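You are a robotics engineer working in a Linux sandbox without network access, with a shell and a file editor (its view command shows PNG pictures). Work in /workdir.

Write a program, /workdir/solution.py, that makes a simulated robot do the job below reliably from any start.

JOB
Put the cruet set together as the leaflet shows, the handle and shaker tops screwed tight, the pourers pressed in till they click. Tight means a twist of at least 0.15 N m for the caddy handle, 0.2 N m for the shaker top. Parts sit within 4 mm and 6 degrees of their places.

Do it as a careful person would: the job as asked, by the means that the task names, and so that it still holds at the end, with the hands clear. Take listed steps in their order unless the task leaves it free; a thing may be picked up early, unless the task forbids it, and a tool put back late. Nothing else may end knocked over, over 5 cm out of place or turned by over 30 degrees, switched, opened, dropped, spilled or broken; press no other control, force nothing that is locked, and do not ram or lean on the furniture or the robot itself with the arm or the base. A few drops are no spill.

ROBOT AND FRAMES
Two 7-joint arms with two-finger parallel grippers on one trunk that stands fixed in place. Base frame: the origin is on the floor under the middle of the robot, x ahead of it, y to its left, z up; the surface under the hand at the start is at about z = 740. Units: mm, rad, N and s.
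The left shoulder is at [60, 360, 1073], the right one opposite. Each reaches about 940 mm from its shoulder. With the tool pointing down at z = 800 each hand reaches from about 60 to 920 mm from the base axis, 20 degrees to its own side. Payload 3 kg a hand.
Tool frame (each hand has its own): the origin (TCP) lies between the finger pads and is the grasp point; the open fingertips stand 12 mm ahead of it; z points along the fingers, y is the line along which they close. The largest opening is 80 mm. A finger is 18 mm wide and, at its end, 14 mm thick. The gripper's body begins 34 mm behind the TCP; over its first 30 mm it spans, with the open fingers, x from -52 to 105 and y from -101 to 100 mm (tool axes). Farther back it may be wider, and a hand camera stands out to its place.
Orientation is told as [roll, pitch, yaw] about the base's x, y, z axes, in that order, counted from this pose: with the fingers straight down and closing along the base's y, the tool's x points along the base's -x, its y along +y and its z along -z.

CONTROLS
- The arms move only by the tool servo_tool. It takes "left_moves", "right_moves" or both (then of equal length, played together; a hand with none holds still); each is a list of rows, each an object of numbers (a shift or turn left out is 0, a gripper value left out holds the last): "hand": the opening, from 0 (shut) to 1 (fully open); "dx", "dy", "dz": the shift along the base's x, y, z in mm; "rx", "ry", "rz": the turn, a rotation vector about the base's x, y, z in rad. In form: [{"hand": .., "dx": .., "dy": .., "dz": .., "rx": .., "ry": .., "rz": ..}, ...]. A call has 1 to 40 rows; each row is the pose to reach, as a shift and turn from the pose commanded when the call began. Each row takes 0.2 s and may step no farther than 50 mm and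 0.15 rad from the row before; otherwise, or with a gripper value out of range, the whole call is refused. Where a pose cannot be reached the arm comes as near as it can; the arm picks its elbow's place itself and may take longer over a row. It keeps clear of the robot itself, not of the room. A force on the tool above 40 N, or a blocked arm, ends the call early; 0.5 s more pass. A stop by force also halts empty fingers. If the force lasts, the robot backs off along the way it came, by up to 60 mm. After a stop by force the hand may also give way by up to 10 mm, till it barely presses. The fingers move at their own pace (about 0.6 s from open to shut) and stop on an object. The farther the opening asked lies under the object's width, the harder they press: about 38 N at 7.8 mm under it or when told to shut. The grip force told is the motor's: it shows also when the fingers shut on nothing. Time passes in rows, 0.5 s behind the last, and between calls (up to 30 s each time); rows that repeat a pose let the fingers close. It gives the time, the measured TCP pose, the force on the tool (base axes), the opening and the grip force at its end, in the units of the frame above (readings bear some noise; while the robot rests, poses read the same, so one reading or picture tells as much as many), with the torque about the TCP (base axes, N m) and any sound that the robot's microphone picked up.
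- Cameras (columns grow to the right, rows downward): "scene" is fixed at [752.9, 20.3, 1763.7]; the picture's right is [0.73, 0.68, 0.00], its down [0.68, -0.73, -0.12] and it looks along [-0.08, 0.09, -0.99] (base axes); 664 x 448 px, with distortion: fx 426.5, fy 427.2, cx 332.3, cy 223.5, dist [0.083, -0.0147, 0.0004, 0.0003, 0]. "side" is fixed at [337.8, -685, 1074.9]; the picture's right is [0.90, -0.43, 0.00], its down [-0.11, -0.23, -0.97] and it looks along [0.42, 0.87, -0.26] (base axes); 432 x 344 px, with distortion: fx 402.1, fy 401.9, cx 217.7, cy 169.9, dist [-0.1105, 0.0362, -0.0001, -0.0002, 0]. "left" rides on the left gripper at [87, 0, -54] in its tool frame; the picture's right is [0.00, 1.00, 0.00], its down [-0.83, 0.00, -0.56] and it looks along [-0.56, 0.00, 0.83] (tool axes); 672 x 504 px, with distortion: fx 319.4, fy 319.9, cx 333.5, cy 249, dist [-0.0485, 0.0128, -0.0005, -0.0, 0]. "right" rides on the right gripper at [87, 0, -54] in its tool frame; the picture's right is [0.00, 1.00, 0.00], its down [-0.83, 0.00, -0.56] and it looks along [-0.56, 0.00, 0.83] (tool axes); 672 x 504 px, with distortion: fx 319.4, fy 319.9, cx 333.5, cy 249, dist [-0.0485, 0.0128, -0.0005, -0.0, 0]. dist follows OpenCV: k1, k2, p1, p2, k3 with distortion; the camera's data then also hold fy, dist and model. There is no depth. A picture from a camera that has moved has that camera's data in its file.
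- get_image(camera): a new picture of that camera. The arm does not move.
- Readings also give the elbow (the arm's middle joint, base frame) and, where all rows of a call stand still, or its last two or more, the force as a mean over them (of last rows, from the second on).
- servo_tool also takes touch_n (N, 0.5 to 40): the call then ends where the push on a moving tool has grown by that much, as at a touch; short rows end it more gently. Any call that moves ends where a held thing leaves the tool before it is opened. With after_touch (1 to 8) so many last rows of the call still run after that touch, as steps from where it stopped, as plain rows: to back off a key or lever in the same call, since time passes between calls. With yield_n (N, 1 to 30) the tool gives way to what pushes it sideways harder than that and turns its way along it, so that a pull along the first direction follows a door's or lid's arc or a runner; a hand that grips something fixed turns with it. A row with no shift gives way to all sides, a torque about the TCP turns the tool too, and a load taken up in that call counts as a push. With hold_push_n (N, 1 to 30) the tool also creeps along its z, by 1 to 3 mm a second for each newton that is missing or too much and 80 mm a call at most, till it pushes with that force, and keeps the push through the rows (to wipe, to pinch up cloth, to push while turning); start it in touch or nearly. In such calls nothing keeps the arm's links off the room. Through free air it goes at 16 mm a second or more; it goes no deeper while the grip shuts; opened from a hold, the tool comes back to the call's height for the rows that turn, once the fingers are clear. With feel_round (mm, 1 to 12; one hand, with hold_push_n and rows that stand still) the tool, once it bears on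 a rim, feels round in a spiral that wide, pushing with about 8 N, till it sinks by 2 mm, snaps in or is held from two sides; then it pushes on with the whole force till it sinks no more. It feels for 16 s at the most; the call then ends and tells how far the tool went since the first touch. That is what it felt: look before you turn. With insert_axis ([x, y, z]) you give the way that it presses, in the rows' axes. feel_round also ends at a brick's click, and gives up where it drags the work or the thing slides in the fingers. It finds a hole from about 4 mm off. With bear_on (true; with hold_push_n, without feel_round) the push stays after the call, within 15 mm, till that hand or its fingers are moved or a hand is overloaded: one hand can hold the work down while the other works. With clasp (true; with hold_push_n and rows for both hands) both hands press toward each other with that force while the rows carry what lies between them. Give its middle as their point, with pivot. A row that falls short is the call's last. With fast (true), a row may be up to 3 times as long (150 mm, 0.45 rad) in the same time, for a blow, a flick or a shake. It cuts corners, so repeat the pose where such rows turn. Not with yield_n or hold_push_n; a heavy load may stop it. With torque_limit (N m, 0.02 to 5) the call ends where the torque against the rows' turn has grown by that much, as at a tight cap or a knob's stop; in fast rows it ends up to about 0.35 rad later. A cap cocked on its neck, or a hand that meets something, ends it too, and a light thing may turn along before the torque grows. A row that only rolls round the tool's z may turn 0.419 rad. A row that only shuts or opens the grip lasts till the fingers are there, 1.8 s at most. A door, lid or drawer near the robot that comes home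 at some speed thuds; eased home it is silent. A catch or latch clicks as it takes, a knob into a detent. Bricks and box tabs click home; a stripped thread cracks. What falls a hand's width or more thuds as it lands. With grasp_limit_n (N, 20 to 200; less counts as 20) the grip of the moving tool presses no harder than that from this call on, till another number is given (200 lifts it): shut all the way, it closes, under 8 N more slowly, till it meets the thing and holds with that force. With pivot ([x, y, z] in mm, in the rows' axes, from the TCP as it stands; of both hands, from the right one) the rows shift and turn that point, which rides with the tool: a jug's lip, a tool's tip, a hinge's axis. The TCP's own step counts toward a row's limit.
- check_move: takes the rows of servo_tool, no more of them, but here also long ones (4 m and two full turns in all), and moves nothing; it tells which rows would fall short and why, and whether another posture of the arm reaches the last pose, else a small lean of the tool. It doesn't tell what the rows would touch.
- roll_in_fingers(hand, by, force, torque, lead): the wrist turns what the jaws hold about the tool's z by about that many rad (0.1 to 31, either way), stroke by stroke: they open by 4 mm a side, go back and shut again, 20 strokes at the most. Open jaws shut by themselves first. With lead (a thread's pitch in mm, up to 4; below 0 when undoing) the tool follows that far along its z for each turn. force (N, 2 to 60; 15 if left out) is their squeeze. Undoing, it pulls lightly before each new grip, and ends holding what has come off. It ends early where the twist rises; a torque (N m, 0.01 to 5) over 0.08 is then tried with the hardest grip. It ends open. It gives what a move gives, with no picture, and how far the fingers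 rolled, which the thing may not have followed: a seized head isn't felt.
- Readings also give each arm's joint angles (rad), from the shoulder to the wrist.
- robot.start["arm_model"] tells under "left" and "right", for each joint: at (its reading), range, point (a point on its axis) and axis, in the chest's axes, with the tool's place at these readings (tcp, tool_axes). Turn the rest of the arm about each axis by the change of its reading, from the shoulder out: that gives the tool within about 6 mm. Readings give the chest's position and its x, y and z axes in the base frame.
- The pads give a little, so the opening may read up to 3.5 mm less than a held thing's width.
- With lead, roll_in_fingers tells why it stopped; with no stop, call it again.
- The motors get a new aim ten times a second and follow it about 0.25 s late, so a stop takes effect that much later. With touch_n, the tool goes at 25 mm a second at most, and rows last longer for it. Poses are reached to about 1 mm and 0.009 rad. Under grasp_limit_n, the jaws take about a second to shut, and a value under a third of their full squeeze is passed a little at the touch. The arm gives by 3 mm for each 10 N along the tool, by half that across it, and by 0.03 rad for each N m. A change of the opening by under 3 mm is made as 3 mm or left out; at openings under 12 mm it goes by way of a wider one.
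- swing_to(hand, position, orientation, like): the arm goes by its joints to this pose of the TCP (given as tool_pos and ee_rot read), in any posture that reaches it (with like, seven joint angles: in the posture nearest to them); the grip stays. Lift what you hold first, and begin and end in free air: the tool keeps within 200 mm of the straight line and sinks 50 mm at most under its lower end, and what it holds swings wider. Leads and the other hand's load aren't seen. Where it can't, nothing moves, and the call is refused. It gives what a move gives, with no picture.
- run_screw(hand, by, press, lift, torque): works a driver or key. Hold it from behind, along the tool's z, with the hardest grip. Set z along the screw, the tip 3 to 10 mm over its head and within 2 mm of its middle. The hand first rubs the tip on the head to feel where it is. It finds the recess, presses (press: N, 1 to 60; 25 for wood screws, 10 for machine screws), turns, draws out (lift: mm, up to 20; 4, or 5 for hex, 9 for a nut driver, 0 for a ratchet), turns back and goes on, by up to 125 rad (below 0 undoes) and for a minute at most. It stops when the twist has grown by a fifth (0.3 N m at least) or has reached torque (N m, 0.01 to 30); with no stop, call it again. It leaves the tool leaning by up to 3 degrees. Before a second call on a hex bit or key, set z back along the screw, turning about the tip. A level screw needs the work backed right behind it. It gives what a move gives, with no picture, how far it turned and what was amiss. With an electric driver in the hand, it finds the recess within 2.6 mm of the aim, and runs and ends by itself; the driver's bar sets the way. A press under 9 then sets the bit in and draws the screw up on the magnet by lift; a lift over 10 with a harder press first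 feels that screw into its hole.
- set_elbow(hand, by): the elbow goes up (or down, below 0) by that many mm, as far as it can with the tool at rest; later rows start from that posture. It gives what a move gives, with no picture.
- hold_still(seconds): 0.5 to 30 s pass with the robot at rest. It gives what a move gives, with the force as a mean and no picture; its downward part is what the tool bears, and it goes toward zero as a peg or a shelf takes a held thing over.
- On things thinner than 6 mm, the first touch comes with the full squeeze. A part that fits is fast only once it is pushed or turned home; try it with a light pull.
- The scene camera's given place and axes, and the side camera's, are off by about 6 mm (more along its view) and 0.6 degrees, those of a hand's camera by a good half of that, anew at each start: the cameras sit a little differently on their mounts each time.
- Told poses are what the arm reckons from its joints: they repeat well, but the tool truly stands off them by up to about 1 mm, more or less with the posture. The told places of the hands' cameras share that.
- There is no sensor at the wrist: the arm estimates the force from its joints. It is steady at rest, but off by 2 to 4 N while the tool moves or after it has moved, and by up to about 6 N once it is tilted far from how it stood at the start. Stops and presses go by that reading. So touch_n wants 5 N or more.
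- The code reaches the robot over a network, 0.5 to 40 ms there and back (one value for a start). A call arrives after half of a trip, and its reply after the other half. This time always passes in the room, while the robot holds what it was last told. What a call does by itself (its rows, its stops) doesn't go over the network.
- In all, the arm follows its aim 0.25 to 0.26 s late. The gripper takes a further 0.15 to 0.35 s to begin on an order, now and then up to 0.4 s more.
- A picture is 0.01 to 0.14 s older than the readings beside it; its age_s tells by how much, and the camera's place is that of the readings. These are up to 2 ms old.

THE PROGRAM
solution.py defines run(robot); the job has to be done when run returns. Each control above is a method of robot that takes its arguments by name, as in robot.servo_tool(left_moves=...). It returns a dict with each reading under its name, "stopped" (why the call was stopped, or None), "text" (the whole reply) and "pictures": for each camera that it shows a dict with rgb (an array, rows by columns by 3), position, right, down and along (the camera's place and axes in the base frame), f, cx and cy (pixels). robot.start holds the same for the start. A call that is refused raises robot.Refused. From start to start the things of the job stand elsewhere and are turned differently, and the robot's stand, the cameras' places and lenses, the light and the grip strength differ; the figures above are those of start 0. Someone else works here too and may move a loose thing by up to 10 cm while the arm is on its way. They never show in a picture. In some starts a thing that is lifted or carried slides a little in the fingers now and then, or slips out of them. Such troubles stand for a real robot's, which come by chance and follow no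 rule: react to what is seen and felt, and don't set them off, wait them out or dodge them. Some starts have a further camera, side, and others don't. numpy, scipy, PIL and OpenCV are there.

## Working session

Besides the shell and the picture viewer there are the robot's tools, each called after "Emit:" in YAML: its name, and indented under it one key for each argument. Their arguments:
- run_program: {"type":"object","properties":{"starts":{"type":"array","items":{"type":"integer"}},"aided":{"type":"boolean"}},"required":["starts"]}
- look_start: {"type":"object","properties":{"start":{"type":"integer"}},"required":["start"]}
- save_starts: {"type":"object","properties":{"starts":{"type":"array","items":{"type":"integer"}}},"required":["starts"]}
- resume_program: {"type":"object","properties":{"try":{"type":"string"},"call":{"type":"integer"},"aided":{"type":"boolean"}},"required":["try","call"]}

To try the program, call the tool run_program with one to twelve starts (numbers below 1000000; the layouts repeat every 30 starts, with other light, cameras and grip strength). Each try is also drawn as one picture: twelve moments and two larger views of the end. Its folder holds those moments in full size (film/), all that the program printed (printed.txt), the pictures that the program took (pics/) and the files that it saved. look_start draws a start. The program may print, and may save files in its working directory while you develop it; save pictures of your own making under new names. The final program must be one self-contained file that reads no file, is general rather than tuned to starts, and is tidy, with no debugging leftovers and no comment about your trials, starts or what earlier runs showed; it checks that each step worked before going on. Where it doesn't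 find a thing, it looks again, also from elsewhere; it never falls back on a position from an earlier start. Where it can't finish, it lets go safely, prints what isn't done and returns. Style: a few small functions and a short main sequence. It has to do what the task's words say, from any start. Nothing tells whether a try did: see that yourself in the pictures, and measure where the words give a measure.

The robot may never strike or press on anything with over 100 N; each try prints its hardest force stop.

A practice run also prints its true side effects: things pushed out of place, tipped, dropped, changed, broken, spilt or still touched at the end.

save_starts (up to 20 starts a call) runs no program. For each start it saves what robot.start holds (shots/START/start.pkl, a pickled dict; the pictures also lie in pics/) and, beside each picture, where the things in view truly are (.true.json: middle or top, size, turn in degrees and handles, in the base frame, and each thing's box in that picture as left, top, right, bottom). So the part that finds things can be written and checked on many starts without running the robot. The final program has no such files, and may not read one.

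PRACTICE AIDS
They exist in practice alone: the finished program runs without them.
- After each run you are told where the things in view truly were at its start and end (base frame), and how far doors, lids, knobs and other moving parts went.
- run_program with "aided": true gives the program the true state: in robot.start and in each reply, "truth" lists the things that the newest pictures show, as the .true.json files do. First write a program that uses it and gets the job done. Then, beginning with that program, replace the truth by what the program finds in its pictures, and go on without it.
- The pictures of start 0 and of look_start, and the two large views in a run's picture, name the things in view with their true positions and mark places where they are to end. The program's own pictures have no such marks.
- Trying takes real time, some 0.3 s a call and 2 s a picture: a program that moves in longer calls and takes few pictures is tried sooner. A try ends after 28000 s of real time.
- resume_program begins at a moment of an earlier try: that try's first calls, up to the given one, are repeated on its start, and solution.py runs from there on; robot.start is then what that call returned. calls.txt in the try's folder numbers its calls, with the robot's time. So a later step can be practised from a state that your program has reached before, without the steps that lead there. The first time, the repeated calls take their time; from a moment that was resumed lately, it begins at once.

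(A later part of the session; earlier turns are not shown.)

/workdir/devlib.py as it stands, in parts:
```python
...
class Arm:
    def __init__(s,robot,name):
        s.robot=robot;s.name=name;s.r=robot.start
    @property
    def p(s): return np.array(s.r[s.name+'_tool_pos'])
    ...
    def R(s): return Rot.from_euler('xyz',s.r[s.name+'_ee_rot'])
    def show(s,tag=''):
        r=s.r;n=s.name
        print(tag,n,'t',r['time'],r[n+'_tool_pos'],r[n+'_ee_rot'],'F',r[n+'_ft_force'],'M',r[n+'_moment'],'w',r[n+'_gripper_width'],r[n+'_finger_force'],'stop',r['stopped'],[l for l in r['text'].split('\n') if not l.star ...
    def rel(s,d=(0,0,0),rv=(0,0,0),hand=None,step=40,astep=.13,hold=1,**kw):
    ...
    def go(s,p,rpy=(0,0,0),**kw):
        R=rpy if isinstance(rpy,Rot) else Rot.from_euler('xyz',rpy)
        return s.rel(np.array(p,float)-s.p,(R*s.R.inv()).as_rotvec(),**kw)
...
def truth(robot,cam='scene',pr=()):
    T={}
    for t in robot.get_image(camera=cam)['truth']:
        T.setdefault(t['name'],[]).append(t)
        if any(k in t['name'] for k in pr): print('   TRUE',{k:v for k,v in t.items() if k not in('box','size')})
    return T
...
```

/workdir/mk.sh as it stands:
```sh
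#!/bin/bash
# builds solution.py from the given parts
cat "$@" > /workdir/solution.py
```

Emit:
run_program:
  starts: [0]
  aided: true

```text
start 0: the program ran to its end; ended at 40 s after 34 calls; force stops 0; side effects: none; picture: runs/005_start0/film.png
truly, at the start (base frame, mm): caddy base middle [659.0, 102.0, 774.0], turned 106.0 degrees; gallery plate middle [661.0, 377.0, 759.0], turned -83.0 degrees; oil bottle middle [778.0, -139.0, 806.0], turned 88.0 degrees; vinegar bottle middle [774.0, -239.0, 806.0], turned 88.0 degrees; shaker jar middle [703.0, -137.0, 790.0], turned 88.0 degrees; shaker jar middle [699.0, -236.0, 790.0], turned 88.0 degrees; caddy handle middle [779.0, 284.0, 804.0], turned 97.0 degrees; pourer middle [763.0, 435.0, 775.0], turned 97.0 degrees; pourer middle [771.0, 360.0, 775.0], turned 97.0 degrees; shaker top middle [632.0, -134.0, 754.0], turned 88.0 degrees; shaker top middle [628.0, -234.0, 754.0], turned 88.0 degrees; grey bottle tray middle [703.0, -187.0, 747.0], turned -92.0 degrees; grey caddy tray middle [688.0, 355.0, 750.0], turned -83.0 degrees
truly, at the end (base frame, mm): caddy base middle [471.0, 30.0, 774.0], turned 135.0 degrees; gallery plate middle [471.0, 31.0, 794.0], turned -45.0 degrees; oil bottle middle [778.0, -139.0, 806.0], turned 88.0 degrees; vinegar bottle middle [774.0, -239.0, 806.0], turned 88.0 degrees; shaker jar middle [703.0, -137.0, 790.0], turned 88.0 degrees; shaker jar middle [699.0, -236.0, 790.0], turned 88.0 degrees; caddy handle middle [779.0, 284.0, 804.0], turned 97.0 degrees; pourer middle [763.0, 435.0, 775.0], turned 97.0 degrees; pourer middle [771.0, 360.0, 775.0], turned 97.0 degrees; shaker top middle [632.0, -134.0, 754.0], turned 88.0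 degrees; shaker top middle [628.0, -234.0, 754.0], turned 88.0 degrees; grey bottle tray middle [703.0, -187.0, 747.0], turned -92.0 degrees; grey caddy tray middle [688.0, 355.0, 750.0], turned -83.0 degrees
22.9 [660.7, 377.1, 950.3] [0.007, 0.002, -0.656] F [0.0, -0.1, 1.5] M [-0.27, -0.03, -0.11] w 79.7 0.0 stop None []
 left t 24.4 [660.9, 377.6, 799.9] [0.002, 0.0, -0.665] F [1.4, -1.0, 0.0] M [-0.05, 0.06, -0.09] w 79.7 0.0 stop None []
 left t 26.8 [661.2, 376.1, 759.9] [0.002, 0.0, -0.665] F [0.4, -0.3, 0.6] M [-0.22, 0.12, 0.06] w 79.7 0.0 stop None []
 left t 28.4 [661.5, 376.5, 759.6] [-0.005, 0.0, -0.665] F [0.7, 0.1, 1.0] M [-0.15, 0.24, 0.01] w 65.1 37.8 stop None []
 left t 29.7 [661.2, 376.9, 860.1] [-0.005, 0.0, -0.665] F [1.0, -1.0, -0.9] M [0.0, 0.01, -0.09] w 65.1 37.6 stop None []
   TRUE {'name': 'gallery plate', 'centre': [661.0, 378.0, 860.0], 'yaw': -83.0, 'tilt': 0, 'foot_top_z': [856.0, 864.0]}
 left t 32.6 [469.8, 28.9, 859.4] [0.0, -0.002, -0.005] F [1.9, -0.9, -1.3] M [-0.14, 0.06, -0.05] w 65.1 38.4 stop None []
 left t 33.5 [470.1, 30.5, 820.1] [0.0, -0.001, 0.004] F [1.8, -0.5, -0.1] M [-0.04, 0.2, 0.01] w 65.1 38.0 stop None []
 left t 34.4 [470.2, 30.4, 820.2] [0.0, -0.001, 0.004] F [1.8, -0.7, -0.3] M [-0.02, 0.19, 0.02] w 65.1 38.5 stop None []
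   TRUE {'name': 'caddy base', 'centre': [471.0, 30.0, 774.0], 'yaw': 135.0, 'tilt': 0, 'foot_top_z': [740.0, 808.0]}
   TRUE {'name': 'gallery plate', 'centre': [471.0, 31.0, 820.0], 'yaw': -45.0, 'tilt': 0, 'foot_top_z': [815.0, 825.0]}
 left t 37.2 [470.5, 30.4, 794.6] [0.0, -0.001, 0.004] F [-0.1, -0.7, -0.1] M [-0.12, 0.03, -0.15] w 65.1 37.9 stop stopped in row 11 (left hand): the force on the tool changed by as much as was asked; the commanded pose now lies on the row's line, as far along as the tool got ["stopped in row 11 (left hand): the force on the tool changed by as much as was asked; the commanded pose now lies on the row's line, as far along as the tool got"]
   TRUE {'name': 'caddy base', 'centre': [471.0, 30.0, 774.0], 'yaw': 135.0, 'tilt': 0, 'foot_top_z': [740.0, 808.0]}
   TRUE {'name': 'gallery plate', 'centre': [471.0, 31.0, 794.0], 'yaw': -45.0, 'tilt': 0, 'foot_top_z': [790.0, 798.0]}
 left t 38.3 [470.5, 30.4, 794.5] [0.0, -0.001, 0.004] F [-0.3, -0.9, -0.2] M [-0.09, 0.03, -0.15] w 80.0 0.1 stop None []
 left t 39.6 [470.1, 30.4, 894.6] [0.0, -0.001, 0.004] F [1.0, -0.8, -0.4] M [-0.21, 0.25, -0.09] w 80.0 0.0 stop None []
   TRUE {'name': 'caddy base', 'centre': [471.0, 30.0, 774.0], 'yaw': 135.0, 'tilt': 0, 'foot_top_z': [740.0, 808.0]}
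   TRUE {'name': 'gallery plate', 'centre': [471.0, 31.0, 794.0], 'yaw': -45.0, 'tilt': 0, 'foot_top_z': [790.0, 798.0]}
```

```bash
cd /workdir; python3 - <<'E'
s=open('devlib.py').read()
s=s.replace("s.r=robot.start\n","s.r=robot.start if 'left_tool_pos' in robot.start else robot.hold_still(seconds=.5)\n")
s=s.replace("'stop',r['stopped'],[l for","[l[:200] for")
open('devlib.py','w').write(s)
E
cat > e3.py <<'E'
def run(robot):
    L=Arm(robot,'left');R=Arm(robot,'right')
    W=np.array([470.3,30.4]);p=[779,284]
    L.go([*W,950]);L.go([*p,950],hand=.6);L.go([*p,853]);L.go([*p,851]);L.rel(hand=0,hold=0)
    L.rel([0,0,90]);truth(robot,'left',pr=('handle',))
    L.go([*W,941]);L.go([*W,918]);L.go([*W,918])
    R.go([W[0],W[1]-170,850],Rot.from_euler('z',1.57)*Rot.from_euler('y',-.6));truth(robot,'right',pr=('handle',))
    L.rel([0,0,-16],touch_n=6,step=2);truth(robot,'right',pr=('handle',))
    for k in range(12):
        L.rel(rv=[0,0,-1.5],astep=.3,hold_push_n=5,torque_limit=.25)
        truth(robot,'right',pr=('handle','base'))
        if L.r['stopped']: break
        L.rel(hand=.5,hold=0);L.rel(rv=[0,0,1.5],astep=.4);L.rel(hand=0,hold=0)
E
./mk.sh devlib.py e3.py
```

```text
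(no output)
```

Emit:
resume_program:
  try: "runs/005_start0"
  call: 33
  aided: true

```text
start 0: the program ran to its end; ended at 134 s after 74 calls; force stops 0; side effects: cruet handle is still touched; picture: runs/006_start0/film.png
truly, at the start (base frame, mm): caddy base middle [659.0, 102.0, 774.0], turned 106.0 degrees; gallery plate middle [661.0, 377.0, 759.0], turned -83.0 degrees; oil bottle middle [778.0, -139.0, 806.0], turned 88.0 degrees; vinegar bottle middle [774.0, -239.0, 806.0], turned 88.0 degrees; shaker jar middle [703.0, -137.0, 790.0], turned 88.0 degrees; shaker jar middle [699.0, -236.0, 790.0], turned 88.0 degrees; caddy handle middle [779.0, 284.0, 804.0], turned 97.0 degrees; pourer middle [763.0, 435.0, 775.0], turned 97.0 degrees; pourer middle [771.0, 360.0, 775.0], turned 97.0 degrees; shaker top middle [632.0, -134.0, 754.0], turned 88.0 degrees; shaker top middle [628.0, -234.0, 754.0], turned 88.0 degrees; grey bottle tray middle [703.0, -187.0, 747.0], turned -92.0 degrees; grey caddy tray middle [688.0, 355.0, 750.0], turned -83.0 degrees
truly, at the end (base frame, mm): caddy base middle [470.0, 31.0, 774.0], turned 74.0 degrees; gallery plate middle [470.0, 31.0, 794.0], turned -108.0 degrees; oil bottle middle [778.0, -139.0, 806.0], turned 88.0 degrees; vinegar bottle middle [774.0, -239.0, 806.0], turned 88.0 degrees; shaker jar middle [703.0, -137.0, 790.0], turned 88.0 degrees; shaker jar middle [699.0, -236.0, 790.0], turned 88.0 degrees; caddy handle middle [470.0, 31.0, 861.0], turned 169.0 degrees; pourer middle [763.0, 435.0, 775.0], turned 97.0 degrees; pourer middle [771.0, 360.0, 775.0], turned 97.0 degrees; shaker top middle [632.0, -134.0, 754.0], turned 88.0 degrees; shaker top middle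 [628.0, -234.0, 754.0], turned 88.0 degrees; grey bottle tray middle [703.0, -187.0, 747.0], turned -92.0 degrees; grey caddy tray middle [688.0, 355.0, 750.0], turned -83.0 degrees
'centre': [470.0, 31.0, 861.0], 'yaw': 158.0, 'tilt': 0, 'foot_top_z': [802.0, 920.0]}
 left t 112.7 [469.9, 29.8, 886.4] [-0.007, 0.0, -1.506] F [1.1, -0.5, 0.1] M [-0.25, 0.27, -0.05] w 40.0 0.0 []
 left t 114.2 [470.8, 30.4, 886.5] [-0.007, -0.003, 0.005] F [1.6, 0.0, 3.7] M [-0.21, 0.07, -0.08] w 40.0 0.1 []
 left t 115.3 [470.6, 30.8, 886.5] [-0.002, 0.0, 0.002] F [1.0, 0.4, 3.9] M [-0.19, 0.17, 0.12] w 12.0 38.1 []
 left t 117.1 [469.8, 29.8, 886.4] [-0.002, 0.002, -1.499] F [-2.5, -1.8, 5.0] M [-0.14, 0.23, 0.03] w 12.0 38.5 []
   TRUE {'name': 'caddy base', 'centre': [470.0, 31.0, 774.0], 'yaw': 74.0, 'tilt': 0, 'foot_top_z': [740.0, 808.0]}
   TRUE {'name': 'caddy handle', 'centre': [470.0, 31.0, 861.0], 'yaw': 136.0, 'tilt': 0, 'foot_top_z': [802.0, 920.0]}
 left t 118.8 [469.7, 29.8, 886.4] [-0.002, 0.001, -1.496] F [1.4, -0.9, 0.2] M [-0.13, 0.27, 0.03] w 40.0 0.1 []
 left t 120.3 [470.7, 30.0, 886.3] [-0.002, 0.002, 0.002] F [0.5, 0.7, 4.0] M [-0.09, 0.07, 0.1] w 40.0 0.0 []
 left t 121.5 [470.6, 30.5, 886.4] [-0.002, -0.002, -0.002] F [0.9, 0.3, 4.1] M [0.0, 0.02, 0.18] w 12.0 38.5 []
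 left t 123.2 [469.9, 29.7, 886.4] [-0.003, 0.002, -1.501] F [-2.3, 0.0, 5.4] M [-0.05, 0.25, -0.19] w 12.0 37.8 []
   TRUE {'name': 'caddy base', 'centre': [470.0, 31.0, 774.0], 'yaw': 74.0, 'tilt': 0, 'foot_top_z': [740.0, 808.0]}
   TRUE {'name': 'caddy handle', 'centre': [470.0, 31.0, 861.0], 'yaw': 115.0, 'tilt': 0, 'foot_top_z': [802.0, 920.0]}
 left t 124.6 [469.8, 29.6, 886.4] [-0.003, 0.001, -1.497] F [1.0, -0.2, 0.6] M [-0.13, 0.3, -0.21] w 40.0 0.2 []
 left t 126.1 [470.8, 30.2, 886.5] [-0.002, -0.002, 0.005] F [0.4, -0.1, 5.2] M [-0.19, 0.13, -0.04] w 40.0 0.1 []
 left t 127.2 [470.4, 30.3, 886.6] [-0.005, 0.002, 0.0] F [0.8, 0.8, 4.5] M [-0.01, 0.0, -0.09] w 11.8 37.5 []
 left t 129.4 [469.6, 29.0, 886.1] [-0.005, 0.004, -1.505] F [-1.8, -0.6, 4.8] M [0.13, 0.22, 0.03] w 11.8 38.2 []
   TRUE {'name': 'caddy base', 'centre': [470.0, 31.0, 774.0], 'yaw': 74.0, 'tilt': 0, 'foot_top_z': [740.0, 808.0]}
   TRUE {'name': 'caddy handle', 'centre': [470.0, 31.0, 861.0], 'yaw': 102.0, 'tilt': 0, 'foot_top_z': [802.0, 920.0]}
 left t 130.9 [469.6, 29.0, 886.1] [-0.004, 0.004, -1.505] F [0.9, -0.2, -0.5] M [0.06, 0.17, 0.04] w 39.8 0.0 []
 left t 132.4 [470.6, 30.1, 886.4] [-0.002, -0.002, 0.002] F [1.2, 0.0, 5.5] M [0.01, 0.09, -0.03] w 39.8 0.1 []
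 left t 133.6 [470.5, 30.1, 886.5] [-0.009, 0.0, -0.004] F [0.7, -0.7, 6.2] M [0.18, 0.19, 0.06] w 11.8 37.8 []
```

```bash
cd /workdir; sed -e "s/'centre': //; s/'name': //; s/'foot_top_z'/z/" runs/006_start0/printed.txt | cut -c1-210 | head -62
```

```text
 left t 40.8 [471.2, 30.5, 950.0] [0.0, -0.002, 0.005] F [1.2, -0.2, 0.8] M [-0.09, 0.22, -0.23] w 80.0 0.0 []
 left t 43.6 [778.8, 284.4, 950.0] [-0.002, 0.004, -0.005] F [-0.6, -2.4, 1.1] M [0.14, -0.01, -0.17] w 48.0 0.0 []
 left t 44.9 [779.3, 283.7, 852.6] [-0.002, -0.002, 0.0] F [0.5, -0.4, -0.1] M [-0.2, 0.08, 0.05] w 48.0 0.1 []
 left t 45.9 [779.1, 284.2, 851.4] [-0.002, -0.002, 0.0] F [-0.3, -0.5, -0.1] M [0.0, -0.1, 0.05] w 48.0 0.1 []
 left t 47.5 [779.1, 284.1, 851.5] [-0.002, -0.002, 0.0] F [-0.2, -0.5, 0.0] M [-0.04, -0.11, 0.04] w 28.8 38.5 []
 left t 48.8 [778.8, 283.8, 941.7] [-0.002, -0.002, 0.0] F [0.8, 0.1, -1.0] M [-0.21, 0.14, -0.11] w 28.8 37.9 []
   TRUE {'caddy handle', [779.0, 284.0, 894.0], 'yaw': 97.0, 'tilt': 1, z: [835.0, 954.0]}
 left t 51.5 [469.8, 30.1, 940.2] [0.003, 0.0, 0.002] F [-1.1, -0.3, -0.9] M [-0.05, 0.1, -0.09] w 28.8 38.3 []
 left t 52.5 [471.0, 30.7, 918.4] [0.005, 0.0, 0.002] F [0.0, -0.7, -1.8] M [-0.1, 0.0, 0.03] w 28.8 38.0 []
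 left t 53.4 [470.3, 30.3, 918.2] [-0.002, 0.005, -0.007] F [0.4, -1.0, -2.0] M [0.07, 0.06, -0.17] w 28.8 38.0 []
 right t 56.7 [470.2, -139.1, 849.7] [0.004, -0.6, 1.571] F [0.9, 1.1, -0.1] M [-0.24, -0.23, 0.15] w 80.0 0.1 []
   TRUE {'caddy handle', [471.0, 30.0, 871.0], 'yaw': 97.0, 'tilt': 1, z: [812.0, 930.0]}
 left t 58.5 [469.6, 29.6, 910.1] [0.003, 0.004, -0.007] F [1.1, -1.3, 0.8] M [0.22, 0.25, 0.11] w 28.6 38.0 ["stopped in row 7 (left hand): the force on the tool changed by as much as was asked; the commanded 
   TRUE {'caddy handle', [470.0, 30.0, 863.0], 'yaw': 97.0, 'tilt': 0, z: [804.0, 922.0]}
 left t 60.3 [470.1, 29.6, 909.8] [0.002, 0.0, -1.513] F [0.8, -1.4, 3.6] M [-0.01, -0.02, 0.0] w 28.6 38.1 []
   TRUE {'caddy base', [471.0, 30.0, 774.0], 'yaw': 136.0, 'tilt': 0, z: [740.0, 808.0]}
   TRUE {'caddy handle', [471.0, 30.0, 863.0], 'yaw': 11.0, 'tilt': 0, z: [804.0, 922.0]}
 left t 61.9 [470.0, 29.5, 909.8] [0.003, 0.0, -1.517] F [0.7, 0.1, 0.0] M [-0.11, 0.07, 0.0] w 39.7 0.1 []
 left t 63.4 [470.3, 30.6, 907.9] [-0.005, 0.002, 0.0] F [0.4, -0.5, 1.2] M [-0.06, -0.01, -0.09] w 39.7 0.0 []
 left t 64.5 [470.2, 30.2, 907.8] [-0.004, 0.002, -0.002] F [-0.5, -2.6, 0.9] M [-0.14, -0.13, -0.05] w 28.5 38.3 []
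 left t 66.7 [469.5, 30.1, 907.2] [-0.002, 0.0, -1.506] F [-2.0, -1.2, 4.9] M [-0.13, 0.24, -0.1] w 28.5 38.7 []
   TRUE {'caddy base', [470.0, 31.0, 774.0], 'yaw': 135.0, 'tilt': 0, z: [740.0, 808.0]}
   TRUE {'caddy handle', [470.0, 31.0, 862.0], 'yaw': -75.0, 'tilt': 0, z: [803.0, 922.0]}
 left t 68.2 [469.4, 30.1, 907.2] [-0.002, 0.0, -1.51] F [1.4, -0.2, 0.2] M [-0.13, 0.26, -0.09] w 40.3 0.2 []
 left t 69.7 [469.5, 30.2, 905.1] [-0.006, 0.002, 0.002] F [1.2, -0.1, 0.9] M [-0.01, 0.14, -0.03] w 40.3 0.0 []
 left t 70.8 [469.6, 30.0, 905.0] [-0.004, 0.002, -0.005] F [1.7, -1.2, 1.4] M [0.03, 0.19, -0.04] w 28.6 37.5 []
 left t 72.6 [469.5, 29.9, 904.8] [-0.004, 0.002, -1.511] F [-3.8, -1.0, 4.8] M [-0.14, 0.06, 0.0] w 28.6 38.0 []
   TRUE {'caddy base', [470.0, 31.0, 774.0], 'yaw': 135.0, 'tilt': 0, z: [740.0, 808.0]}
   TRUE {'caddy handle', [470.0, 31.0, 862.0], 'yaw': -162.0, 'tilt': 0, z: [803.0, 921.0]}
 left t 74.0 [469.5, 30.0, 904.8] [-0.003, 0.002, -1.513] F [0.2, 0.0, 0.2] M [-0.14, 0.0, -0.02] w 39.7 0.1 []
 left t 75.5 [469.1, 30.3, 903.1] [-0.003, 0.0, -0.002] F [-0.4, 0.3, -0.2] M [-0.05, 0.0, -0.19] w 39.7 0.1 []
 left t 76.4 [469.5, 30.4, 903.0] [-0.002, 0.0, -0.002] F [-0.5, -0.7, 0.0] M [-0.08, 0.1, -0.07] w 29.0 38.6 []
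 left t 78.6 [469.4, 29.7, 902.6] [-0.002, -0.002, -1.505] F [-3.6, -1.7, 4.5] M [0.02, 0.22, 0.05] w 29.0 37.7 []
   TRUE {'caddy base', [470.0, 31.0, 774.0], 'yaw': 135.0, 'tilt': 0, z: [740.0, 808.0]}
   TRUE {'caddy handle', [470.0, 31.0, 862.0], 'yaw': 112.0, 'tilt': 0, z: [803.0, 921.0]}
 left t 80.0 [469.4, 29.8, 902.6] [-0.002, 0.0, -1.503] F [0.9, -0.5, 0.1] M [0.0, 0.17, 0.04] w 39.8 0.1 []
 left t 81.5 [470.0, 30.4, 899.8] [-0.009, 0.004, -0.003] F [-0.2, 0.9, -0.5] M [-0.08, 0.02, -0.09] w 39.8 0.1 []
 left t 83.0 [470.0, 30.3, 899.9] [-0.009, 0.002, -0.003] F [0.1, 0.2, -0.6] M [-0.06, 0.05, -0.08] w 29.0 37.8 []
 left t 85.1 [469.3, 29.6, 899.8] [-0.009, 0.004, -1.503] F [-3.9, -2.6, 4.3] M [-0.1, -0.11, -0.07] w 29.0 38.4 []
   TRUE {'caddy base', [470.0, 31.0, 774.0], 'yaw': 135.0, 'tilt': 0, z: [740.0, 808.0]}
   TRUE {'caddy handle', [470.0, 31.0, 862.0], 'yaw': 26.0, 'tilt': 0, z: [803.0, 921.0]}
 left t 86.7 [469.3, 29.6, 899.8] [-0.009, 0.004, -1.503] F [-0.3, -1.6, -0.2] M [-0.11, -0.14, -0.1] w 40.0 0.0 []
 left t 88.3 [470.1, 30.8, 897.3] [-0.005, 0.002, -0.004] F [0.1, 0.8, -0.4] M [-0.08, -0.05, -0.04] w 40.0 0.0 []
 left t 89.6 [470.1, 30.5, 897.2] [-0.005, 0.0, -0.004] F [-0.2, -0.9, 0.0] M [-0.15, -0.08, 0.11] w 29.0 38.1 []
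 left t 91.4 [469.3, 29.3, 897.1] [-0.005, 0.002, -1.506] F [-3.3, -1.5, 5.5] M [-0.05, 0.22, 0.06] w 29.0 37.6 []
   TRUE {'caddy base', [470.0, 31.0, 774.0], 'yaw': 135.0, 'tilt': 0, z: [740.0, 808.0]}
   TRUE {'caddy handle', [470.0, 31.0, 862.0], 'yaw': -60.0, 'tilt': 0, z: [803.0, 921.0]}
 left t 92.9 [469.2, 29.3, 897.1] [-0.004, 0.002, -1.508] F [0.3, -0.6, 0.1] M [-0.02, 0.2, 0.04] w 39.8 0.0 []
 left t 94.5 [470.3, 30.2, 895.3] [-0.005, -0.002, 0.0] F [0.4, 0.2, 0.3] M [-0.15, 0.06, -0.14] w 39.8 0.1 []
 left t 96.5 [470.4, 30.3, 895.3] [-0.005, -0.002, 0.0] F [0.3, 0.2, 0.0] M [-0.08, 0.0, -0.01] w 11.7 37.9 []
 left t 98.3 [470.2, 29.7, 888.4] [-0.007, 0.003, -1.505] F [-0.9, 2.0, 4.2] M [0.11, 0.06, -0.18] w 11.7 37.8 []
   TRUE {'caddy base', [471.0, 32.0, 774.0], 'yaw': 74.0, 'tilt': 0, z: [740.0, 808.0]}
   TRUE {'caddy handle', [471.0, 32.0, 861.0], 'yaw': -142.0, 'tilt': 0, z: [802.0, 920.0]}
 left t 100.6 [470.0, 29.6, 887.0] [-0.007, 0.003, -1.505] F [0.6, -0.7, 0.1] M [0.06, 0.05, -0.08] w 39.7 0.2 []
 left t 102.1 [470.4, 30.2, 886.6] [-0.007, -0.002, -0.001] F [1.2, -1.2, 4.7] M [0.14, -0.07, 0.06] w 39.7 0.0 []
 left t 103.2 [470.4, 30.6, 886.7] [-0.004, -0.003, 0.002] F [-0.1, 0.5, 5.3] M [0.08, -0.06, 0.09] w 11.7 38.1 []
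 left t 105.0 [469.9, 30.0, 886.5] [-0.004, -0.001, -1.508] F [0.4, -0.7, 2.5] M [-0.01, -0.11, 0.04] w 11.7 38.5 []
   TRUE {'caddy base', [470.0, 31.0, 774.0], 'yaw': 74.0, 'tilt': 0, z: [740.0, 808.0]}
   TRUE {'caddy handle', [470.0, 31.0, 861.0], 'yaw': 172.0, 'tilt': 0, z: [802.0, 920.0]}
 left t 106.5 [469.9, 30.0, 886.4] [-0.004, -0.001, -1.508] F [0.7, -0.7, 2.3] M [-0.01, -0.13, 0.02] w 39.7 0.1 []
 left t 108.0 [470.7, 30.1, 886.5] [-0.004, -0.005, -0.004] F [1.1, -1.1, 4.5] M [0.0, -0.02, -0.07] w 39.7 0.1 []
 left t 109.4 [470.4, 30.5, 886.6] [-0.007, -0.002, -0.002] F [0.4, -0.9, 5.3] M [0.05, -0.15, 0.05] w 12.0 38.3 []
```

```bash
cd /workdir; sed -n 33,50p runs/006_start0/calls.txt | tr '\n' ';'
cat > e3.py <<'E'
def run(robot):
    L=Arm(robot,'left');R=Arm(robot,'right')
    W=np.array([470.3,30.4]);p=[779,284]
    L.go([*W,950]);L.go([*p,950],hand=.6);L.go([*p,853]);L.go([*p,851]);L.rel(hand=0,hold=0)
    L.rel([0,0,90])
    L.go([*W,941]);L.go([*W,918]);L.go([*W,918])
    R.go([W[0],W[1]-170,850],Rot.from_euler('z',1.57)*Rot.from_euler('y',-.6))
    L.rel([0,0,-16],touch_n=6,step=2);truth(robot,'right',pr=('handle',))
    for k in range(4):
        L.r=robot.roll_in_fingers(hand='left',by=15,lead=1,torque=.3);L.show('ROLL');print(L.r['text'][-400:])
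        truth(robot,'right',pr=('handle','base'))
E
sed -i "s/print('   TRUE',{k:v for k,v in t.items() if k not in('box','size')})/print('   TRUE',t['name'],t['centre'],'yaw',t.get('yaw'),'tilt',t.get('tilt'),t.get('foot_top_z'),{k:v for k,v in t.items() if k not in('box','size','name','centre','yaw','tilt','foot_top_z')} or '')/" devlib.py
./mk.sh devlib.py e3.py
```

```text
33 39.6 s servo_tool;34 40.8 s servo_tool;35 43.6 s servo_tool;36 44.9 s servo_tool;37 45.9 s servo_tool;38 47.5 s servo_tool;39 48.8 s servo_tool;40 48.8 s get_image;41 51.5 s servo_tool;42 52.5 s servo_tool;43 53.4 s servo_tool;44 56.7 s servo_tool;45 56.7 s get_image;46 58.5 s servo_tool;47 58.5 s get_image;48 60.3 s servo_tool;49 60.3 s get_image;50 61.9 s servo_tool;
```

Emit:
resume_program:
  try: "runs/005_start0"
  call: 33
  aided: true

```text
start 0: the program ran to its end; ended at 295 s after 20 calls; force stops 0; side effects: none; picture: runs/007_start0/film.png
truly, at the start (base frame, mm): caddy base middle [659.0, 102.0, 774.0], turned 106.0 degrees; gallery plate middle [661.0, 377.0, 759.0], turned -83.0 degrees; oil bottle middle [778.0, -139.0, 806.0], turned 88.0 degrees; vinegar bottle middle [774.0, -239.0, 806.0], turned 88.0 degrees; shaker jar middle [703.0, -137.0, 790.0], turned 88.0 degrees; shaker jar middle [699.0, -236.0, 790.0], turned 88.0 degrees; caddy handle middle [779.0, 284.0, 804.0], turned 97.0 degrees; pourer middle [763.0, 435.0, 775.0], turned 97.0 degrees; pourer middle [771.0, 360.0, 775.0], turned 97.0 degrees; shaker top middle [632.0, -134.0, 754.0], turned 88.0 degrees; shaker top middle [628.0, -234.0, 754.0], turned 88.0 degrees; grey bottle tray middle [703.0, -187.0, 747.0], turned -92.0 degrees; grey caddy tray middle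 [688.0, 355.0, 750.0], turned -83.0 degrees
truly, at the end (base frame, mm): caddy base middle [471.0, 31.0, 774.0], turned -40.0 degrees; gallery plate middle [470.0, 31.0, 794.0], turned 139.0 degrees; oil bottle middle [778.0, -139.0, 806.0], turned 88.0 degrees; vinegar bottle middle [774.0, -239.0, 806.0], turned 88.0 degrees; shaker jar middle [703.0, -137.0, 790.0], turned 88.0 degrees; shaker jar middle [699.0, -236.0, 790.0], turned 88.0 degrees; caddy handle middle [471.0, 31.0, 857.0], turned -93.0 degrees; pourer middle [763.0, 435.0, 775.0], turned 97.0 degrees; pourer middle [771.0, 360.0, 775.0], turned 97.0 degrees; shaker top middle [632.0, -134.0, 754.0], turned 88.0 degrees; shaker top middle [628.0, -234.0, 754.0], turned 88.0 degrees; grey bottle tray middle [703.0, -187.0, 747.0], turned -92.0 degrees; grey caddy tray middle [688.0, 355.0, 750.0], turned -83.0 degrees
ght_joint angles: [1.018, 0.234, -0.602, 2.505, 1.396, 0.677, -2.367]
right_elbow: [173.0, -266.0, 1365.0]
chest position: [0.0, -0.0, 1073.1]
chest axes: [[1.0, 0.0, 0.0], [0.0, 1.0, 0.0], [0.0, 0.0, 1.0]]
fingers rolled: 14.992
strokes: 6
   TRUE caddy base [469.0, 32.0, 774.0] yaw 130.0 tilt 0 [740.0, 808.0] 
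   TRUE caddy handle [469.0, 32.0, 861.0] yaw -40.0 tilt 0 [802.0, 920.0] 
ROLL left t 175.5 [469.0, 33.6, 904.3] [-0.004, 0.01, -1.731] F [0.7, 0.6, -0.5] M [-0.27, 0.24, 0.14] w 44.5 0.2 ['fingers rolled: 14.992', 'strokes: 7']
571]
right_ft_force: [0.8, 1.4, 0.0]
right_mean force: [0.82, 1.45, -0.06]
right_moment: [-0.23, -0.12, 0.11]
right_gripper_width: 80.0
right_finger_force: 0.1
right_joint angles: [1.016, 0.234, -0.6, 2.505, 1.395, 0.677, -2.367]
right_elbow: [173.0, -266.0, 1365.0]
chest position: [0.0, -0.0, 1073.1]
chest axes: [[1.0, 0.0, 0.0], [0.0, 1.0, 0.0], [0.0, 0.0, 1.0]]
fingers rolled: 14.992
strokes: 7
   TRUE caddy base [470.0, 34.0, 774.0] yaw 115.0 tilt 0 [740.0, 808.0] 
   TRUE caddy handle [470.0, 34.0, 858.0] yaw -179.0 tilt 0 [799.0, 917.0] 
ROLL left t 230.3 [469.1, 33.7, 903.3] [-0.01, -0.002, 2.115] F [2.2, 0.1, -0.6] M [-0.15, 0.16, -0.1] w 44.5 0.1 ['fingers rolled: 14.992', 'strokes: 6']
71]
right_ft_force: [1.2, 1.4, 0.9]
right_mean force: [1.18, 1.45, 0.87]
right_moment: [-0.25, -0.08, 0.08]
right_gripper_width: 80.0
right_finger_force: 0.0
right_joint angles: [1.012, 0.234, -0.599, 2.505, 1.395, 0.675, -2.367]
right_elbow: [173.0, -266.0, 1365.0]
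chest position: [0.0, -0.0, 1073.1]
chest axes: [[1.0, 0.0, 0.0], [0.0, 1.0, 0.0], [0.0, 0.0, 1.0]]
fingers rolled: 14.992
strokes: 6
   TRUE caddy base [469.0, 35.0, 774.0] yaw 92.0 tilt 0 [740.0, 808.0] 
   TRUE caddy handle [469.0, 35.0, 857.0] yaw 43.0 tilt 0 [798.0, 916.0] 
ROLL left t 295.3 [468.0, 31.6, 901.6] [-0.002, 0.019, 2.813] F [0.9, -0.9, -0.2] M [0.04, 0.13, 0.07] w 43.8 0.1 ['fingers rolled: 14.992', 'strokes: 6']
571]
right_ft_force: [0.4, 1.3, 0.2]
right_mean force: [0.51, 1.3, 0.19]
right_moment: [-0.19, -0.17, 0.15]
right_gripper_width: 80.0
right_finger_force: 0.1
right_joint angles: [1.011, 0.234, -0.595, 2.505, 1.395, 0.675, -2.367]
right_elbow: [173.0, -266.9, 1364.9]
chest position: [0.0, -0.0, 1073.1]
chest axes: [[1.0, 0.0, 0.0], [0.0, 1.0, 0.0], [0.0, 0.0, 1.0]]
fingers rolled: 14.992
strokes: 6
   TRUE caddy base [471.0, 31.0, 774.0] yaw -40.0 tilt 0 [740.0, 808.0] 
   TRUE caddy handle [471.0, 31.0, 857.0] yaw -93.0 tilt 0 [798.0, 916.0]
```

```bash
cd /workdir; cat > e4.py <<'E'
def run(robot):
    L=Arm(robot,'left');R=Arm(robot,'right')
    W=np.array([470.3,30.4]);p=[779,284]
    L.go([*W,950]);L.go([*p,950],hand=.6);L.go([*p,853]);L.go([*p,851]);L.rel(hand=0,hold=0)
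    L.rel([0,0,90])
    L.go([*W,941],(0,0,1.5));L.go([*W,918],(0,0,1.5));L.go([*W,918],(0,0,1.5))
    R.go([W[0],W[1]-190,850],Rot.from_euler('z',1.57)*Rot.from_euler('y',-.6))
    L.rel([0,0,-16],touch_n=6,step=2);truth(robot,'right',pr=('handle',))
    z=L.p[2]
    def stroke(a,push,lim,astep=.3):
        L.rel(rv=[0,0,-a],astep=astep,hold_push_n=push,torque_limit=lim)
        st=L.r['stopped'];m=L.r['left_moment'][2];z=L.p[2]+L.r['left_ft_force'][2]*0
        L.r=robot.hold_still(seconds=.5);L.show('still')
        L.rel(hand=.5,hold=0);print('    held',round(m-L.r['left_moment'][2],2))
        truth(robot,'right',pr=('handle','base'))
        y=L.R.as_rotvec()[2]
        L.go([*W,z],(0,0,y/2+.75),astep=.14,hold=0);L.go([*W,z],(0,0,1.5),astep=.14);L.rel(hand=0,hold=0)
        return st
    for k in range(16):
        if stroke(3.0,8,.25): break
    for push,lim in ((8,.25),(15,.35),(15,.5),(25,.7),(30,1.0),(30,2.0)):
        print('== push',push,'lim',lim);stroke(.8,push,lim,.05)
E
./mk.sh devlib.py e4.py
```

```text
(no output)
```

Emit:
resume_program:
  try: "runs/005_start0"
  call: 33
  aided: true

```text
start 0: the program ran to its end; ended at 269 s after 145 calls; force stops 1, the hardest at 76 N; side effects: cruet handle is still touched; picture: runs/008_start0/film.png
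truly, at the start (base frame, mm): caddy base middle [659.0, 102.0, 774.0], turned 106.0 degrees; gallery plate middle [661.0, 377.0, 759.0], turned -83.0 degrees; oil bottle middle [778.0, -139.0, 806.0], turned 88.0 degrees; vinegar bottle middle [774.0, -239.0, 806.0], turned 88.0 degrees; shaker jar middle [703.0, -137.0, 790.0], turned 88.0 degrees; shaker jar middle [699.0, -236.0, 790.0], turned 88.0 degrees; caddy handle middle [779.0, 284.0, 804.0], turned 97.0 degrees; pourer middle [763.0, 435.0, 775.0], turned 97.0 degrees; pourer middle [771.0, 360.0, 775.0], turned 97.0 degrees; shaker top middle [632.0, -134.0, 754.0], turned 88.0 degrees; shaker top middle [628.0, -234.0, 754.0], turned 88.0 degrees; grey bottle tray middle [703.0, -187.0, 747.0], turned -92.0 degrees; grey caddy tray middle [688.0, 355.0, 750.0], turned -83.0 degrees
truly, at the end (base frame, mm): caddy base middle [471.0, 32.0, 774.0], turned 141.0 degrees; gallery plate middle [471.0, 32.0, 794.0], turned -39.0 degrees; oil bottle middle [778.0, -139.0, 806.0], turned 88.0 degrees; vinegar bottle middle [774.0, -239.0, 806.0], turned 88.0 degrees; shaker jar middle [703.0, -137.0, 790.0], turned 88.0 degrees; shaker jar middle [699.0, -236.0, 790.0], turned 88.0 degrees; caddy handle middle [471.0, 32.0, 857.0], turned 156.0 degrees; pourer middle [763.0, 435.0, 775.0], turned 97.0 degrees; pourer middle [771.0, 360.0, 775.0], turned 97.0 degrees; shaker top middle [632.0, -134.0, 754.0], turned 88.0 degrees; shaker top middle [628.0, -234.0, 754.0], turned 88.0 degrees; grey bottle tray middle [703.0, -187.0, 747.0], turned -92.0 degrees; grey caddy tray middle [688.0, 355.0, 750.0], turned -83.0 degrees
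, -0.01] w 39.7 0.0 []
 left t 245.8 [469.8, 30.8, 896.9] [-0.002, 0.001, 1.499] F [0.7, 1.8, 1.2] M [-0.36, 0.09, 0.07] w 28.8 37.9 []
== push 30 lim 1.0
 left t 251.8 [469.4, 31.1, 882.0] [0.0, -0.002, 0.702] F [0.9, -0.9, 1.4] M [-0.29, -0.03, -0.02] w 11.8 37.9 ['stops so far: 1, the hardest at 76 N', 'stopped in row 17 (left hand): the force on the tool passed its limit at 76 N (the readings are from after the stop); the commanded pose is now the measured one']
still left t 252.8 [469.4, 31.1, 882.0] [0.002, -0.002, 0.7] F [1.4, -0.9, 1.3] M [-0.29, -0.04, -0.07] w 11.8 37.8 ['stops so far: 1, the hardest at 76 N']
 left t 254.1 [469.4, 31.1, 882.0] [0.002, -0.002, 0.7] F [1.4, -0.7, 1.3] M [-0.23, 0.09, -0.07] w 39.8 0.1 ['stops so far: 1, the hardest at 76 N']
    held 0.05
   TRUE caddy base [470.0, 32.0, 774.0] yaw 141.0 tilt 0 [740.0, 808.0] 
   TRUE caddy handle [470.0, 32.0, 857.0] yaw 157.0 tilt 0 [798.0, 916.0] 
 left t 255.3 [469.9, 30.8, 882.0] [0.001, -0.002, 1.11] F [0.4, 0.4, 0.3] M [0.0, 0.16, -0.15] w 39.8 0.1 ['stops so far: 1, the hardest at 76 N']
 left t 256.6 [470.2, 30.0, 882.1] [-0.005, 0.003, 1.496] F [0.3, 0.0, -0.1] M [-0.06, 0.13, -0.04] w 39.8 0.0 ['stops so far: 1, the hardest at 76 N']
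 left t 257.7 [470.1, 29.8, 882.2] [-0.005, 0.003, 1.494] F [0.7, -0.6, 0.0] M [-0.11, 0.24, -0.14] w 11.8 37.6 ['stops so far: 1, the hardest at 76 N']
== push 30 lim 2.0
 left t 262.0 [467.1, 27.7, 882.0] [-0.004, -0.009, 0.703] F [-17.2, 1.7, 30.3] M [0.23, -0.19, 0.33] w 11.8 37.8 ['stops so far: 1, the hardest at 76 N']
still left t 263.0 [467.2, 27.7, 882.0] [-0.004, -0.009, 0.701] F [-16.9, 2.0, 30.4] M [0.25, -0.19, 0.2] w 11.8 38.1 ['stops so far: 1, the hardest at 76 N']
 left t 265.0 [467.0, 28.2, 882.0] [-0.004, -0.009, 0.701] F [0.4, -0.3, 0.3] M [-0.17, 0.01, -0.01] w 39.8 0.1 ['stops so far: 1, the hardest at 76 N']
    held 0.34
   TRUE caddy base [471.0, 32.0, 774.0] yaw 141.0 tilt 0 [740.0, 808.0] 
   TRUE caddy handle [471.0, 32.0, 857.0] yaw 156.0 tilt 0 [798.0, 916.0] 
 left t 266.2 [473.7, 29.3, 882.1] [-0.012, 0.002, 1.091] F [-7.6, -0.3, 29.1] M [0.11, -0.08, -0.04] w 39.8 0.1 ['stops so far: 1, the hardest at 76 N']
 left t 267.5 [476.2, 30.6, 882.2] [0.012, 0.012, 1.503] F [10.9, -2.9, 23.7] M [0.18, 0.35, -0.26] w 39.8 0.1 ['stops so far: 1, the hardest at 76 N']
 left t 268.6 [470.4, 30.8, 882.1] [0.012, 0.012, 1.499] F [-6.5, 2.1, 29.2] M [0.32, -0.07, -0.17] w 12.0 37.8 ['stops so far: 1, the hardest at 76 N']
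```

```bash
cd /workdir; d=$(ls -d runs/* | tail -1); echo $d; grep -v "w 40.0\|w 39\.\|w 40\.\|^still" $d/printed.txt | cut -c1-230 | tail -n +12
```

```text
runs/008_start0
   TRUE caddy handle [470.0, 30.0, 863.0] yaw -177.0 tilt 0 [804.0, 922.0] 
 left t 62.1 [470.0, 29.8, 909.7] [-0.002, -0.002, -1.504] F [-1.6, 1.5, 7.2] M [-0.21, 0.5, -0.12] w 28.6 37.7 []
    held -0.02
   TRUE caddy base [470.0, 30.0, 774.0] yaw 135.0 tilt 0 [740.0, 808.0] 
   TRUE caddy handle [470.0, 30.0, 862.0] yaw 12.0 tilt 0 [803.0, 921.0] 
 left t 71.4 [470.0, 31.2, 909.9] [-0.002, 0.0, 1.497] F [1.4, -0.2, -0.1] M [0.07, 0.15, -0.09] w 28.8 37.6 []
 left t 75.0 [470.0, 28.6, 909.5] [-0.002, -0.003, -1.508] F [-2.1, -1.3, 7.6] M [0.1, 0.21, -0.18] w 28.8 37.8 []
    held -0.03
   TRUE caddy base [471.0, 30.0, 774.0] yaw 136.0 tilt 0 [740.0, 808.0] 
   TRUE caddy handle [471.0, 30.0, 862.0] yaw -161.0 tilt 0 [803.0, 921.0] 
 left t 84.3 [470.2, 30.1, 909.7] [0.002, 0.0, 1.499] F [-0.2, 0.0, 0.2] M [-0.05, 0.13, -0.06] w 29.0 37.8 []
 left t 87.2 [470.3, 29.7, 909.2] [0.002, 0.002, -1.504] F [-2.5, 2.0, 10.1] M [0.01, 0.19, -0.03] w 29.0 37.6 []
    held -0.01
   TRUE caddy base [471.0, 30.0, 774.0] yaw 136.0 tilt 0 [740.0, 808.0] 
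   TRUE caddy handle [471.0, 30.0, 862.0] yaw 27.0 tilt 0 [803.0, 921.0] 
 left t 96.3 [470.2, 30.8, 909.6] [0.0, -0.002, 1.498] F [-0.9, 0.8, -0.6] M [-0.17, 0.06, -0.06] w 28.6 38.1 []
 left t 99.9 [470.1, 28.9, 908.9] [-0.002, -0.003, -1.501] F [-1.5, -2.7, 4.8] M [0.19, 0.1, -0.03] w 28.6 38.3 []
    held -0.02
   TRUE caddy base [471.0, 30.0, 774.0] yaw 136.0 tilt 0 [740.0, 808.0] 
   TRUE caddy handle [471.0, 30.0, 861.0] yaw -144.0 tilt 0 [802.0, 920.0] 
 left t 109.4 [470.8, 30.2, 909.4] [-0.001, 0.002, 1.496] F [-1.0, -0.3, -0.9] M [0.01, 0.02, -0.06] w 28.8 38.0 []
 left t 113.1 [470.3, 29.2, 908.7] [-0.005, 0.002, -1.503] F [-5.0, 0.2, 8.8] M [-0.31, 0.24, -0.12] w 28.8 37.6 []
    held 0.0
   TRUE caddy base [471.0, 30.0, 774.0] yaw 136.0 tilt 0 [740.0, 808.0] 
   TRUE caddy handle [471.0, 30.0, 861.0] yaw 44.0 tilt 0 [802.0, 920.0] 
 left t 122.4 [469.5, 30.9, 908.2] [0.002, 0.0, 1.501] F [0.6, -0.3, -0.2] M [-0.07, 0.04, 0.06] w 29.0 38.3 []
 left t 125.2 [469.8, 29.5, 907.9] [0.002, 0.0, -1.501] F [-0.8, -0.9, 8.9] M [-0.02, 0.2, 0.05] w 29.0 38.1 []
    held -0.01
   TRUE caddy base [470.0, 31.0, 774.0] yaw 136.0 tilt 0 [740.0, 808.0] 
   TRUE caddy handle [470.0, 31.0, 860.0] yaw -128.0 tilt 0 [801.0, 919.0] 
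 left t 134.5 [469.8, 30.3, 908.0] [-0.003, 0.002, 1.497] F [-1.3, 0.4, 0.3] M [-0.11, 0.06, -0.01] w 28.5 38.0 []
 left t 137.3 [469.9, 29.6, 907.4] [-0.007, 0.002, -1.508] F [-5.4, -0.2, 10.0] M [0.15, 0.29, 0.07] w 28.5 37.5 []
    held 0.02
   TRUE caddy base [470.0, 31.0, 774.0] yaw 135.0 tilt 0 [740.0, 808.0] 
   TRUE caddy handle [470.0, 31.0, 860.0] yaw 60.0 tilt 0 [801.0, 919.0] 
 left t 146.6 [470.0, 30.2, 906.9] [0.002, -0.002, 1.498] F [-0.7, 0.1, 0.5] M [-0.31, 0.29, 0.16] w 29.0 38.2 []
 left t 149.4 [469.6, 30.1, 906.4] [-0.004, 0.0, -1.501] F [-4.4, -0.8, 7.3] M [-0.06, 0.25, -0.08] w 29.0 38.1 []
    held -0.02
   TRUE caddy base [470.0, 31.0, 774.0] yaw 135.0 tilt 0 [740.0, 808.0] 
   TRUE caddy handle [470.0, 31.0, 859.0] yaw -112.0 tilt 0 [800.0, 918.0] 
 left t 158.9 [470.5, 30.7, 905.7] [-0.002, 0.002, 1.492] F [-1.2, -0.2, 0.4] M [-0.07, 0.04, -0.06] w 29.0 38.1 []
 left t 162.6 [469.7, 29.9, 905.0] [-0.004, 0.002, -1.503] F [-3.5, -0.2, 6.7] M [-0.24, 0.43, -0.02] w 29.0 37.6 []
    held -0.01
   TRUE caddy base [470.0, 31.0, 774.0] yaw 135.0 tilt 0 [740.0, 808.0] 
   TRUE caddy handle [470.0, 31.0, 859.0] yaw 76.0 tilt 0 [800.0, 918.0] 
 left t 171.5 [470.3, 30.5, 904.8] [0.002, 0.002, 1.499] F [-0.5, -1.3, -0.5] M [-0.1, 0.29, -0.01] w 28.5 38.3 []
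 left t 174.7 [469.9, 29.9, 904.0] [-0.002, 0.0, -1.499] F [-3.4, -0.3, 7.2] M [0.02, 0.19, 0.16] w 28.5 37.6 []
    held -0.03
   TRUE caddy base [471.0, 31.0, 774.0] yaw 135.0 tilt 0 [740.0, 808.0] 
   TRUE caddy handle [471.0, 31.0, 858.0] yaw -97.0 tilt 0 [799.0, 917.0] 
 left t 184.0 [470.0, 30.7, 903.8] [0.002, 0.002, 1.501] F [0.1, -1.0, 0.7] M [-0.09, 0.02, -0.01] w 29.0 37.7 []
 left t 186.8 [470.1, 31.0, 903.3] [0.0, 0.0, -1.501] F [-1.3, 0.1, 7.0] M [-0.06, 0.2, 0.03] w 29.0 38.1 []
    held 0.02
   TRUE caddy base [471.0, 31.0, 774.0] yaw 136.0 tilt 0 [740.0, 808.0] 
   TRUE caddy handle [471.0, 31.0, 858.0] yaw 91.0 tilt 0 [799.0, 917.0] 
 left t 195.9 [469.8, 30.5, 902.5] [-0.003, 0.004, 1.497] F [-0.7, -0.3, 0.2] M [-0.26, 0.05, 0.04] w 29.0 38.3 []
 left t 198.8 [469.9, 30.8, 902.1] [-0.002, 0.001, -1.506] F [-2.7, 0.5, 6.5] M [0.26, 0.18, -0.02] w 29.0 38.3 []
    held -0.01
   TRUE caddy base [470.0, 31.0, 774.0] yaw 136.0 tilt 0 [740.0, 808.0] 
   TRUE caddy handle [470.0, 31.0, 857.0] yaw -81.0 tilt 0 [798.0, 916.0] 
 left t 207.9 [469.6, 29.7, 901.3] [0.0, -0.002, 1.498] F [1.4, -0.6, 0.9] M [-0.14, -0.06, -0.12] w 28.5 37.6 []
 left t 211.2 [470.7, 29.6, 901.1] [-0.002, -0.005, -0.309] F [0.7, 1.6, 1.7] M [-0.22, 0.11, 0.13] w 28.5 38.1 ['stopped in row 7 (left hand): the torque grew by the amount asked; the commanded pose is now the measured one']
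    held 0.09
   TRUE caddy base [472.0, 30.0, 774.0] yaw 138.0 tilt 0 [740.0, 808.0] 
   TRUE caddy handle [472.0, 30.0, 857.0] yaw 175.0 tilt 0 [798.0, 916.0] 
 left t 218.5 [470.4, 30.4, 900.9] [0.0, 0.002, 1.499] F [3.6, 0.8, 0.4] M [-0.21, 0.41, -0.19] w 29.0 38.1 []
== push 8 lim 0.25
 left t 219.4 [470.2, 29.2, 900.5] [0.003, 0.002, 1.468] F [1.4, -0.6, 0.6] M [-0.18, 0.41, -0.13] w 29.0 37.9 ['stopped in row 2 (left hand): the torque grew by the amount asked; the commanded pose is now the measured one']
    held -0.03
   TRUE caddy base [471.0, 29.0, 774.0] yaw 138.0 tilt 0 [740.0, 808.0] 
   TRUE caddy handle [471.0, 29.0, 857.0] yaw 173.0 tilt 0 [798.0, 916.0] 
 left t 224.1 [470.2, 30.4, 900.3] [-0.004, -0.003, 1.496] F [-0.8, -0.8, 0.4] M [-0.06, -0.06, -0.04] w 29.0 38.4 []
== push 15 lim 0.35
 left t 225.1 [470.6, 30.8, 900.2] [-0.004, -0.004, 1.459] F [0.4, 0.5, -0.1] M [-0.1, 0.13, 0.06] w 29.0 37.7 ['stopped in row 3 (left hand): the torque grew by the amount asked; the commanded pose is now the measured one']
    held 0.04
   TRUE caddy base [471.0, 30.0, 774.0] yaw 139.0 tilt 0 [740.0, 808.0] 
   TRUE caddy handle [471.0, 30.0, 857.0] yaw 171.0 tilt 0 [798.0, 916.0] 
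 left t 229.8 [470.5, 31.3, 900.0] [0.002, 0.0, 1.497] F [2.0, -1.2, 0.1] M [-0.05, 0.17, 0.14] w 29.0 38.4 []
== push 15 lim 0.5
 left t 230.8 [470.3, 30.8, 899.9] [0.002, 0.002, 1.461] F [1.2, -2.7, 0.0] M [0.0, 0.11, 0.08] w 29.0 38.1 ['stopped in row 3 (left hand): the torque grew by the amount asked; the commanded pose is now the measured one']
    held 0.18
   TRUE caddy base [471.0, 29.0, 774.0] yaw 141.0 tilt 0 [740.0, 808.0] 
   TRUE caddy handle [471.0, 29.0, 857.0] yaw 169.0 tilt 0 [798.0, 916.0] 
 left t 235.5 [469.6, 30.2, 900.0] [-0.005, -0.003, 1.498] F [2.4, -2.6, 1.0] M [0.02, 0.21, 0.13] w 28.8 37.9 []
== push 25 lim 0.7
 left t 240.7 [470.2, 29.3, 897.2] [-0.009, 0.004, 0.991] F [1.4, -0.2, 0.4] M [-0.01, 0.19, 0.15] w 28.6 37.3 ['stopped in row 12 (left hand): the torque grew by the amount asked; the commanded pose is now the measured one']
    held 0.1
   TRUE caddy base [471.0, 30.0, 774.0] yaw 141.0 tilt 0 [740.0, 808.0] 
   TRUE caddy handle [471.0, 30.0, 857.0] yaw 160.0 tilt 0 [798.0, 916.0] 
 left t 245.8 [469.8, 30.8, 896.9] [-0.002, 0.001, 1.499] F [0.7, 1.8, 1.2] M [-0.36, 0.09, 0.07] w 28.8 37.9 []
== push 30 lim 1.0
 left t 251.8 [469.4, 31.1, 882.0] [0.0, -0.002, 0.702] F [0.9, -0.9, 1.4] M [-0.29, -0.03, -0.02] w 11.8 37.9 ['stops so far: 1, the hardest at 76 N', 'stopped in row 17 (left hand): the force on the tool passed its limit at 76 N
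    held 0.05
   TRUE caddy base [470.0, 32.0, 774.0] yaw 141.0 tilt 0 [740.0, 808.0] 
   TRUE caddy handle [470.0, 32.0, 857.0] yaw 157.0 tilt 0 [798.0, 916.0] 
 left t 257.7 [470.1, 29.8, 882.2] [-0.005, 0.003, 1.494] F [0.7, -0.6, 0.0] M [-0.11, 0.24, -0.14] w 11.8 37.6 ['stops so far: 1, the hardest at 76 N']
== push 30 lim 2.0
 left t 262.0 [467.1, 27.7, 882.0] [-0.004, -0.009, 0.703] F [-17.2, 1.7, 30.3] M [0.23, -0.19, 0.33] w 11.8 37.8 ['stops so far: 1, the hardest at 76 N']
    held 0.34
   TRUE caddy base [471.0, 32.0, 774.0] yaw 141.0 tilt 0 [740.0, 808.0] 
   TRUE caddy handle [471.0, 32.0, 857.0] yaw 156.0 tilt 0 [798.0, 916.0] 
 left t 268.6 [470.4, 30.8, 882.1] [0.012, 0.012, 1.499] F [-6.5, 2.1, 29.2] M [0.32, -0.07, -0.17] w 12.0 37.8 ['stops so far: 1, the hardest at 76 N']
```

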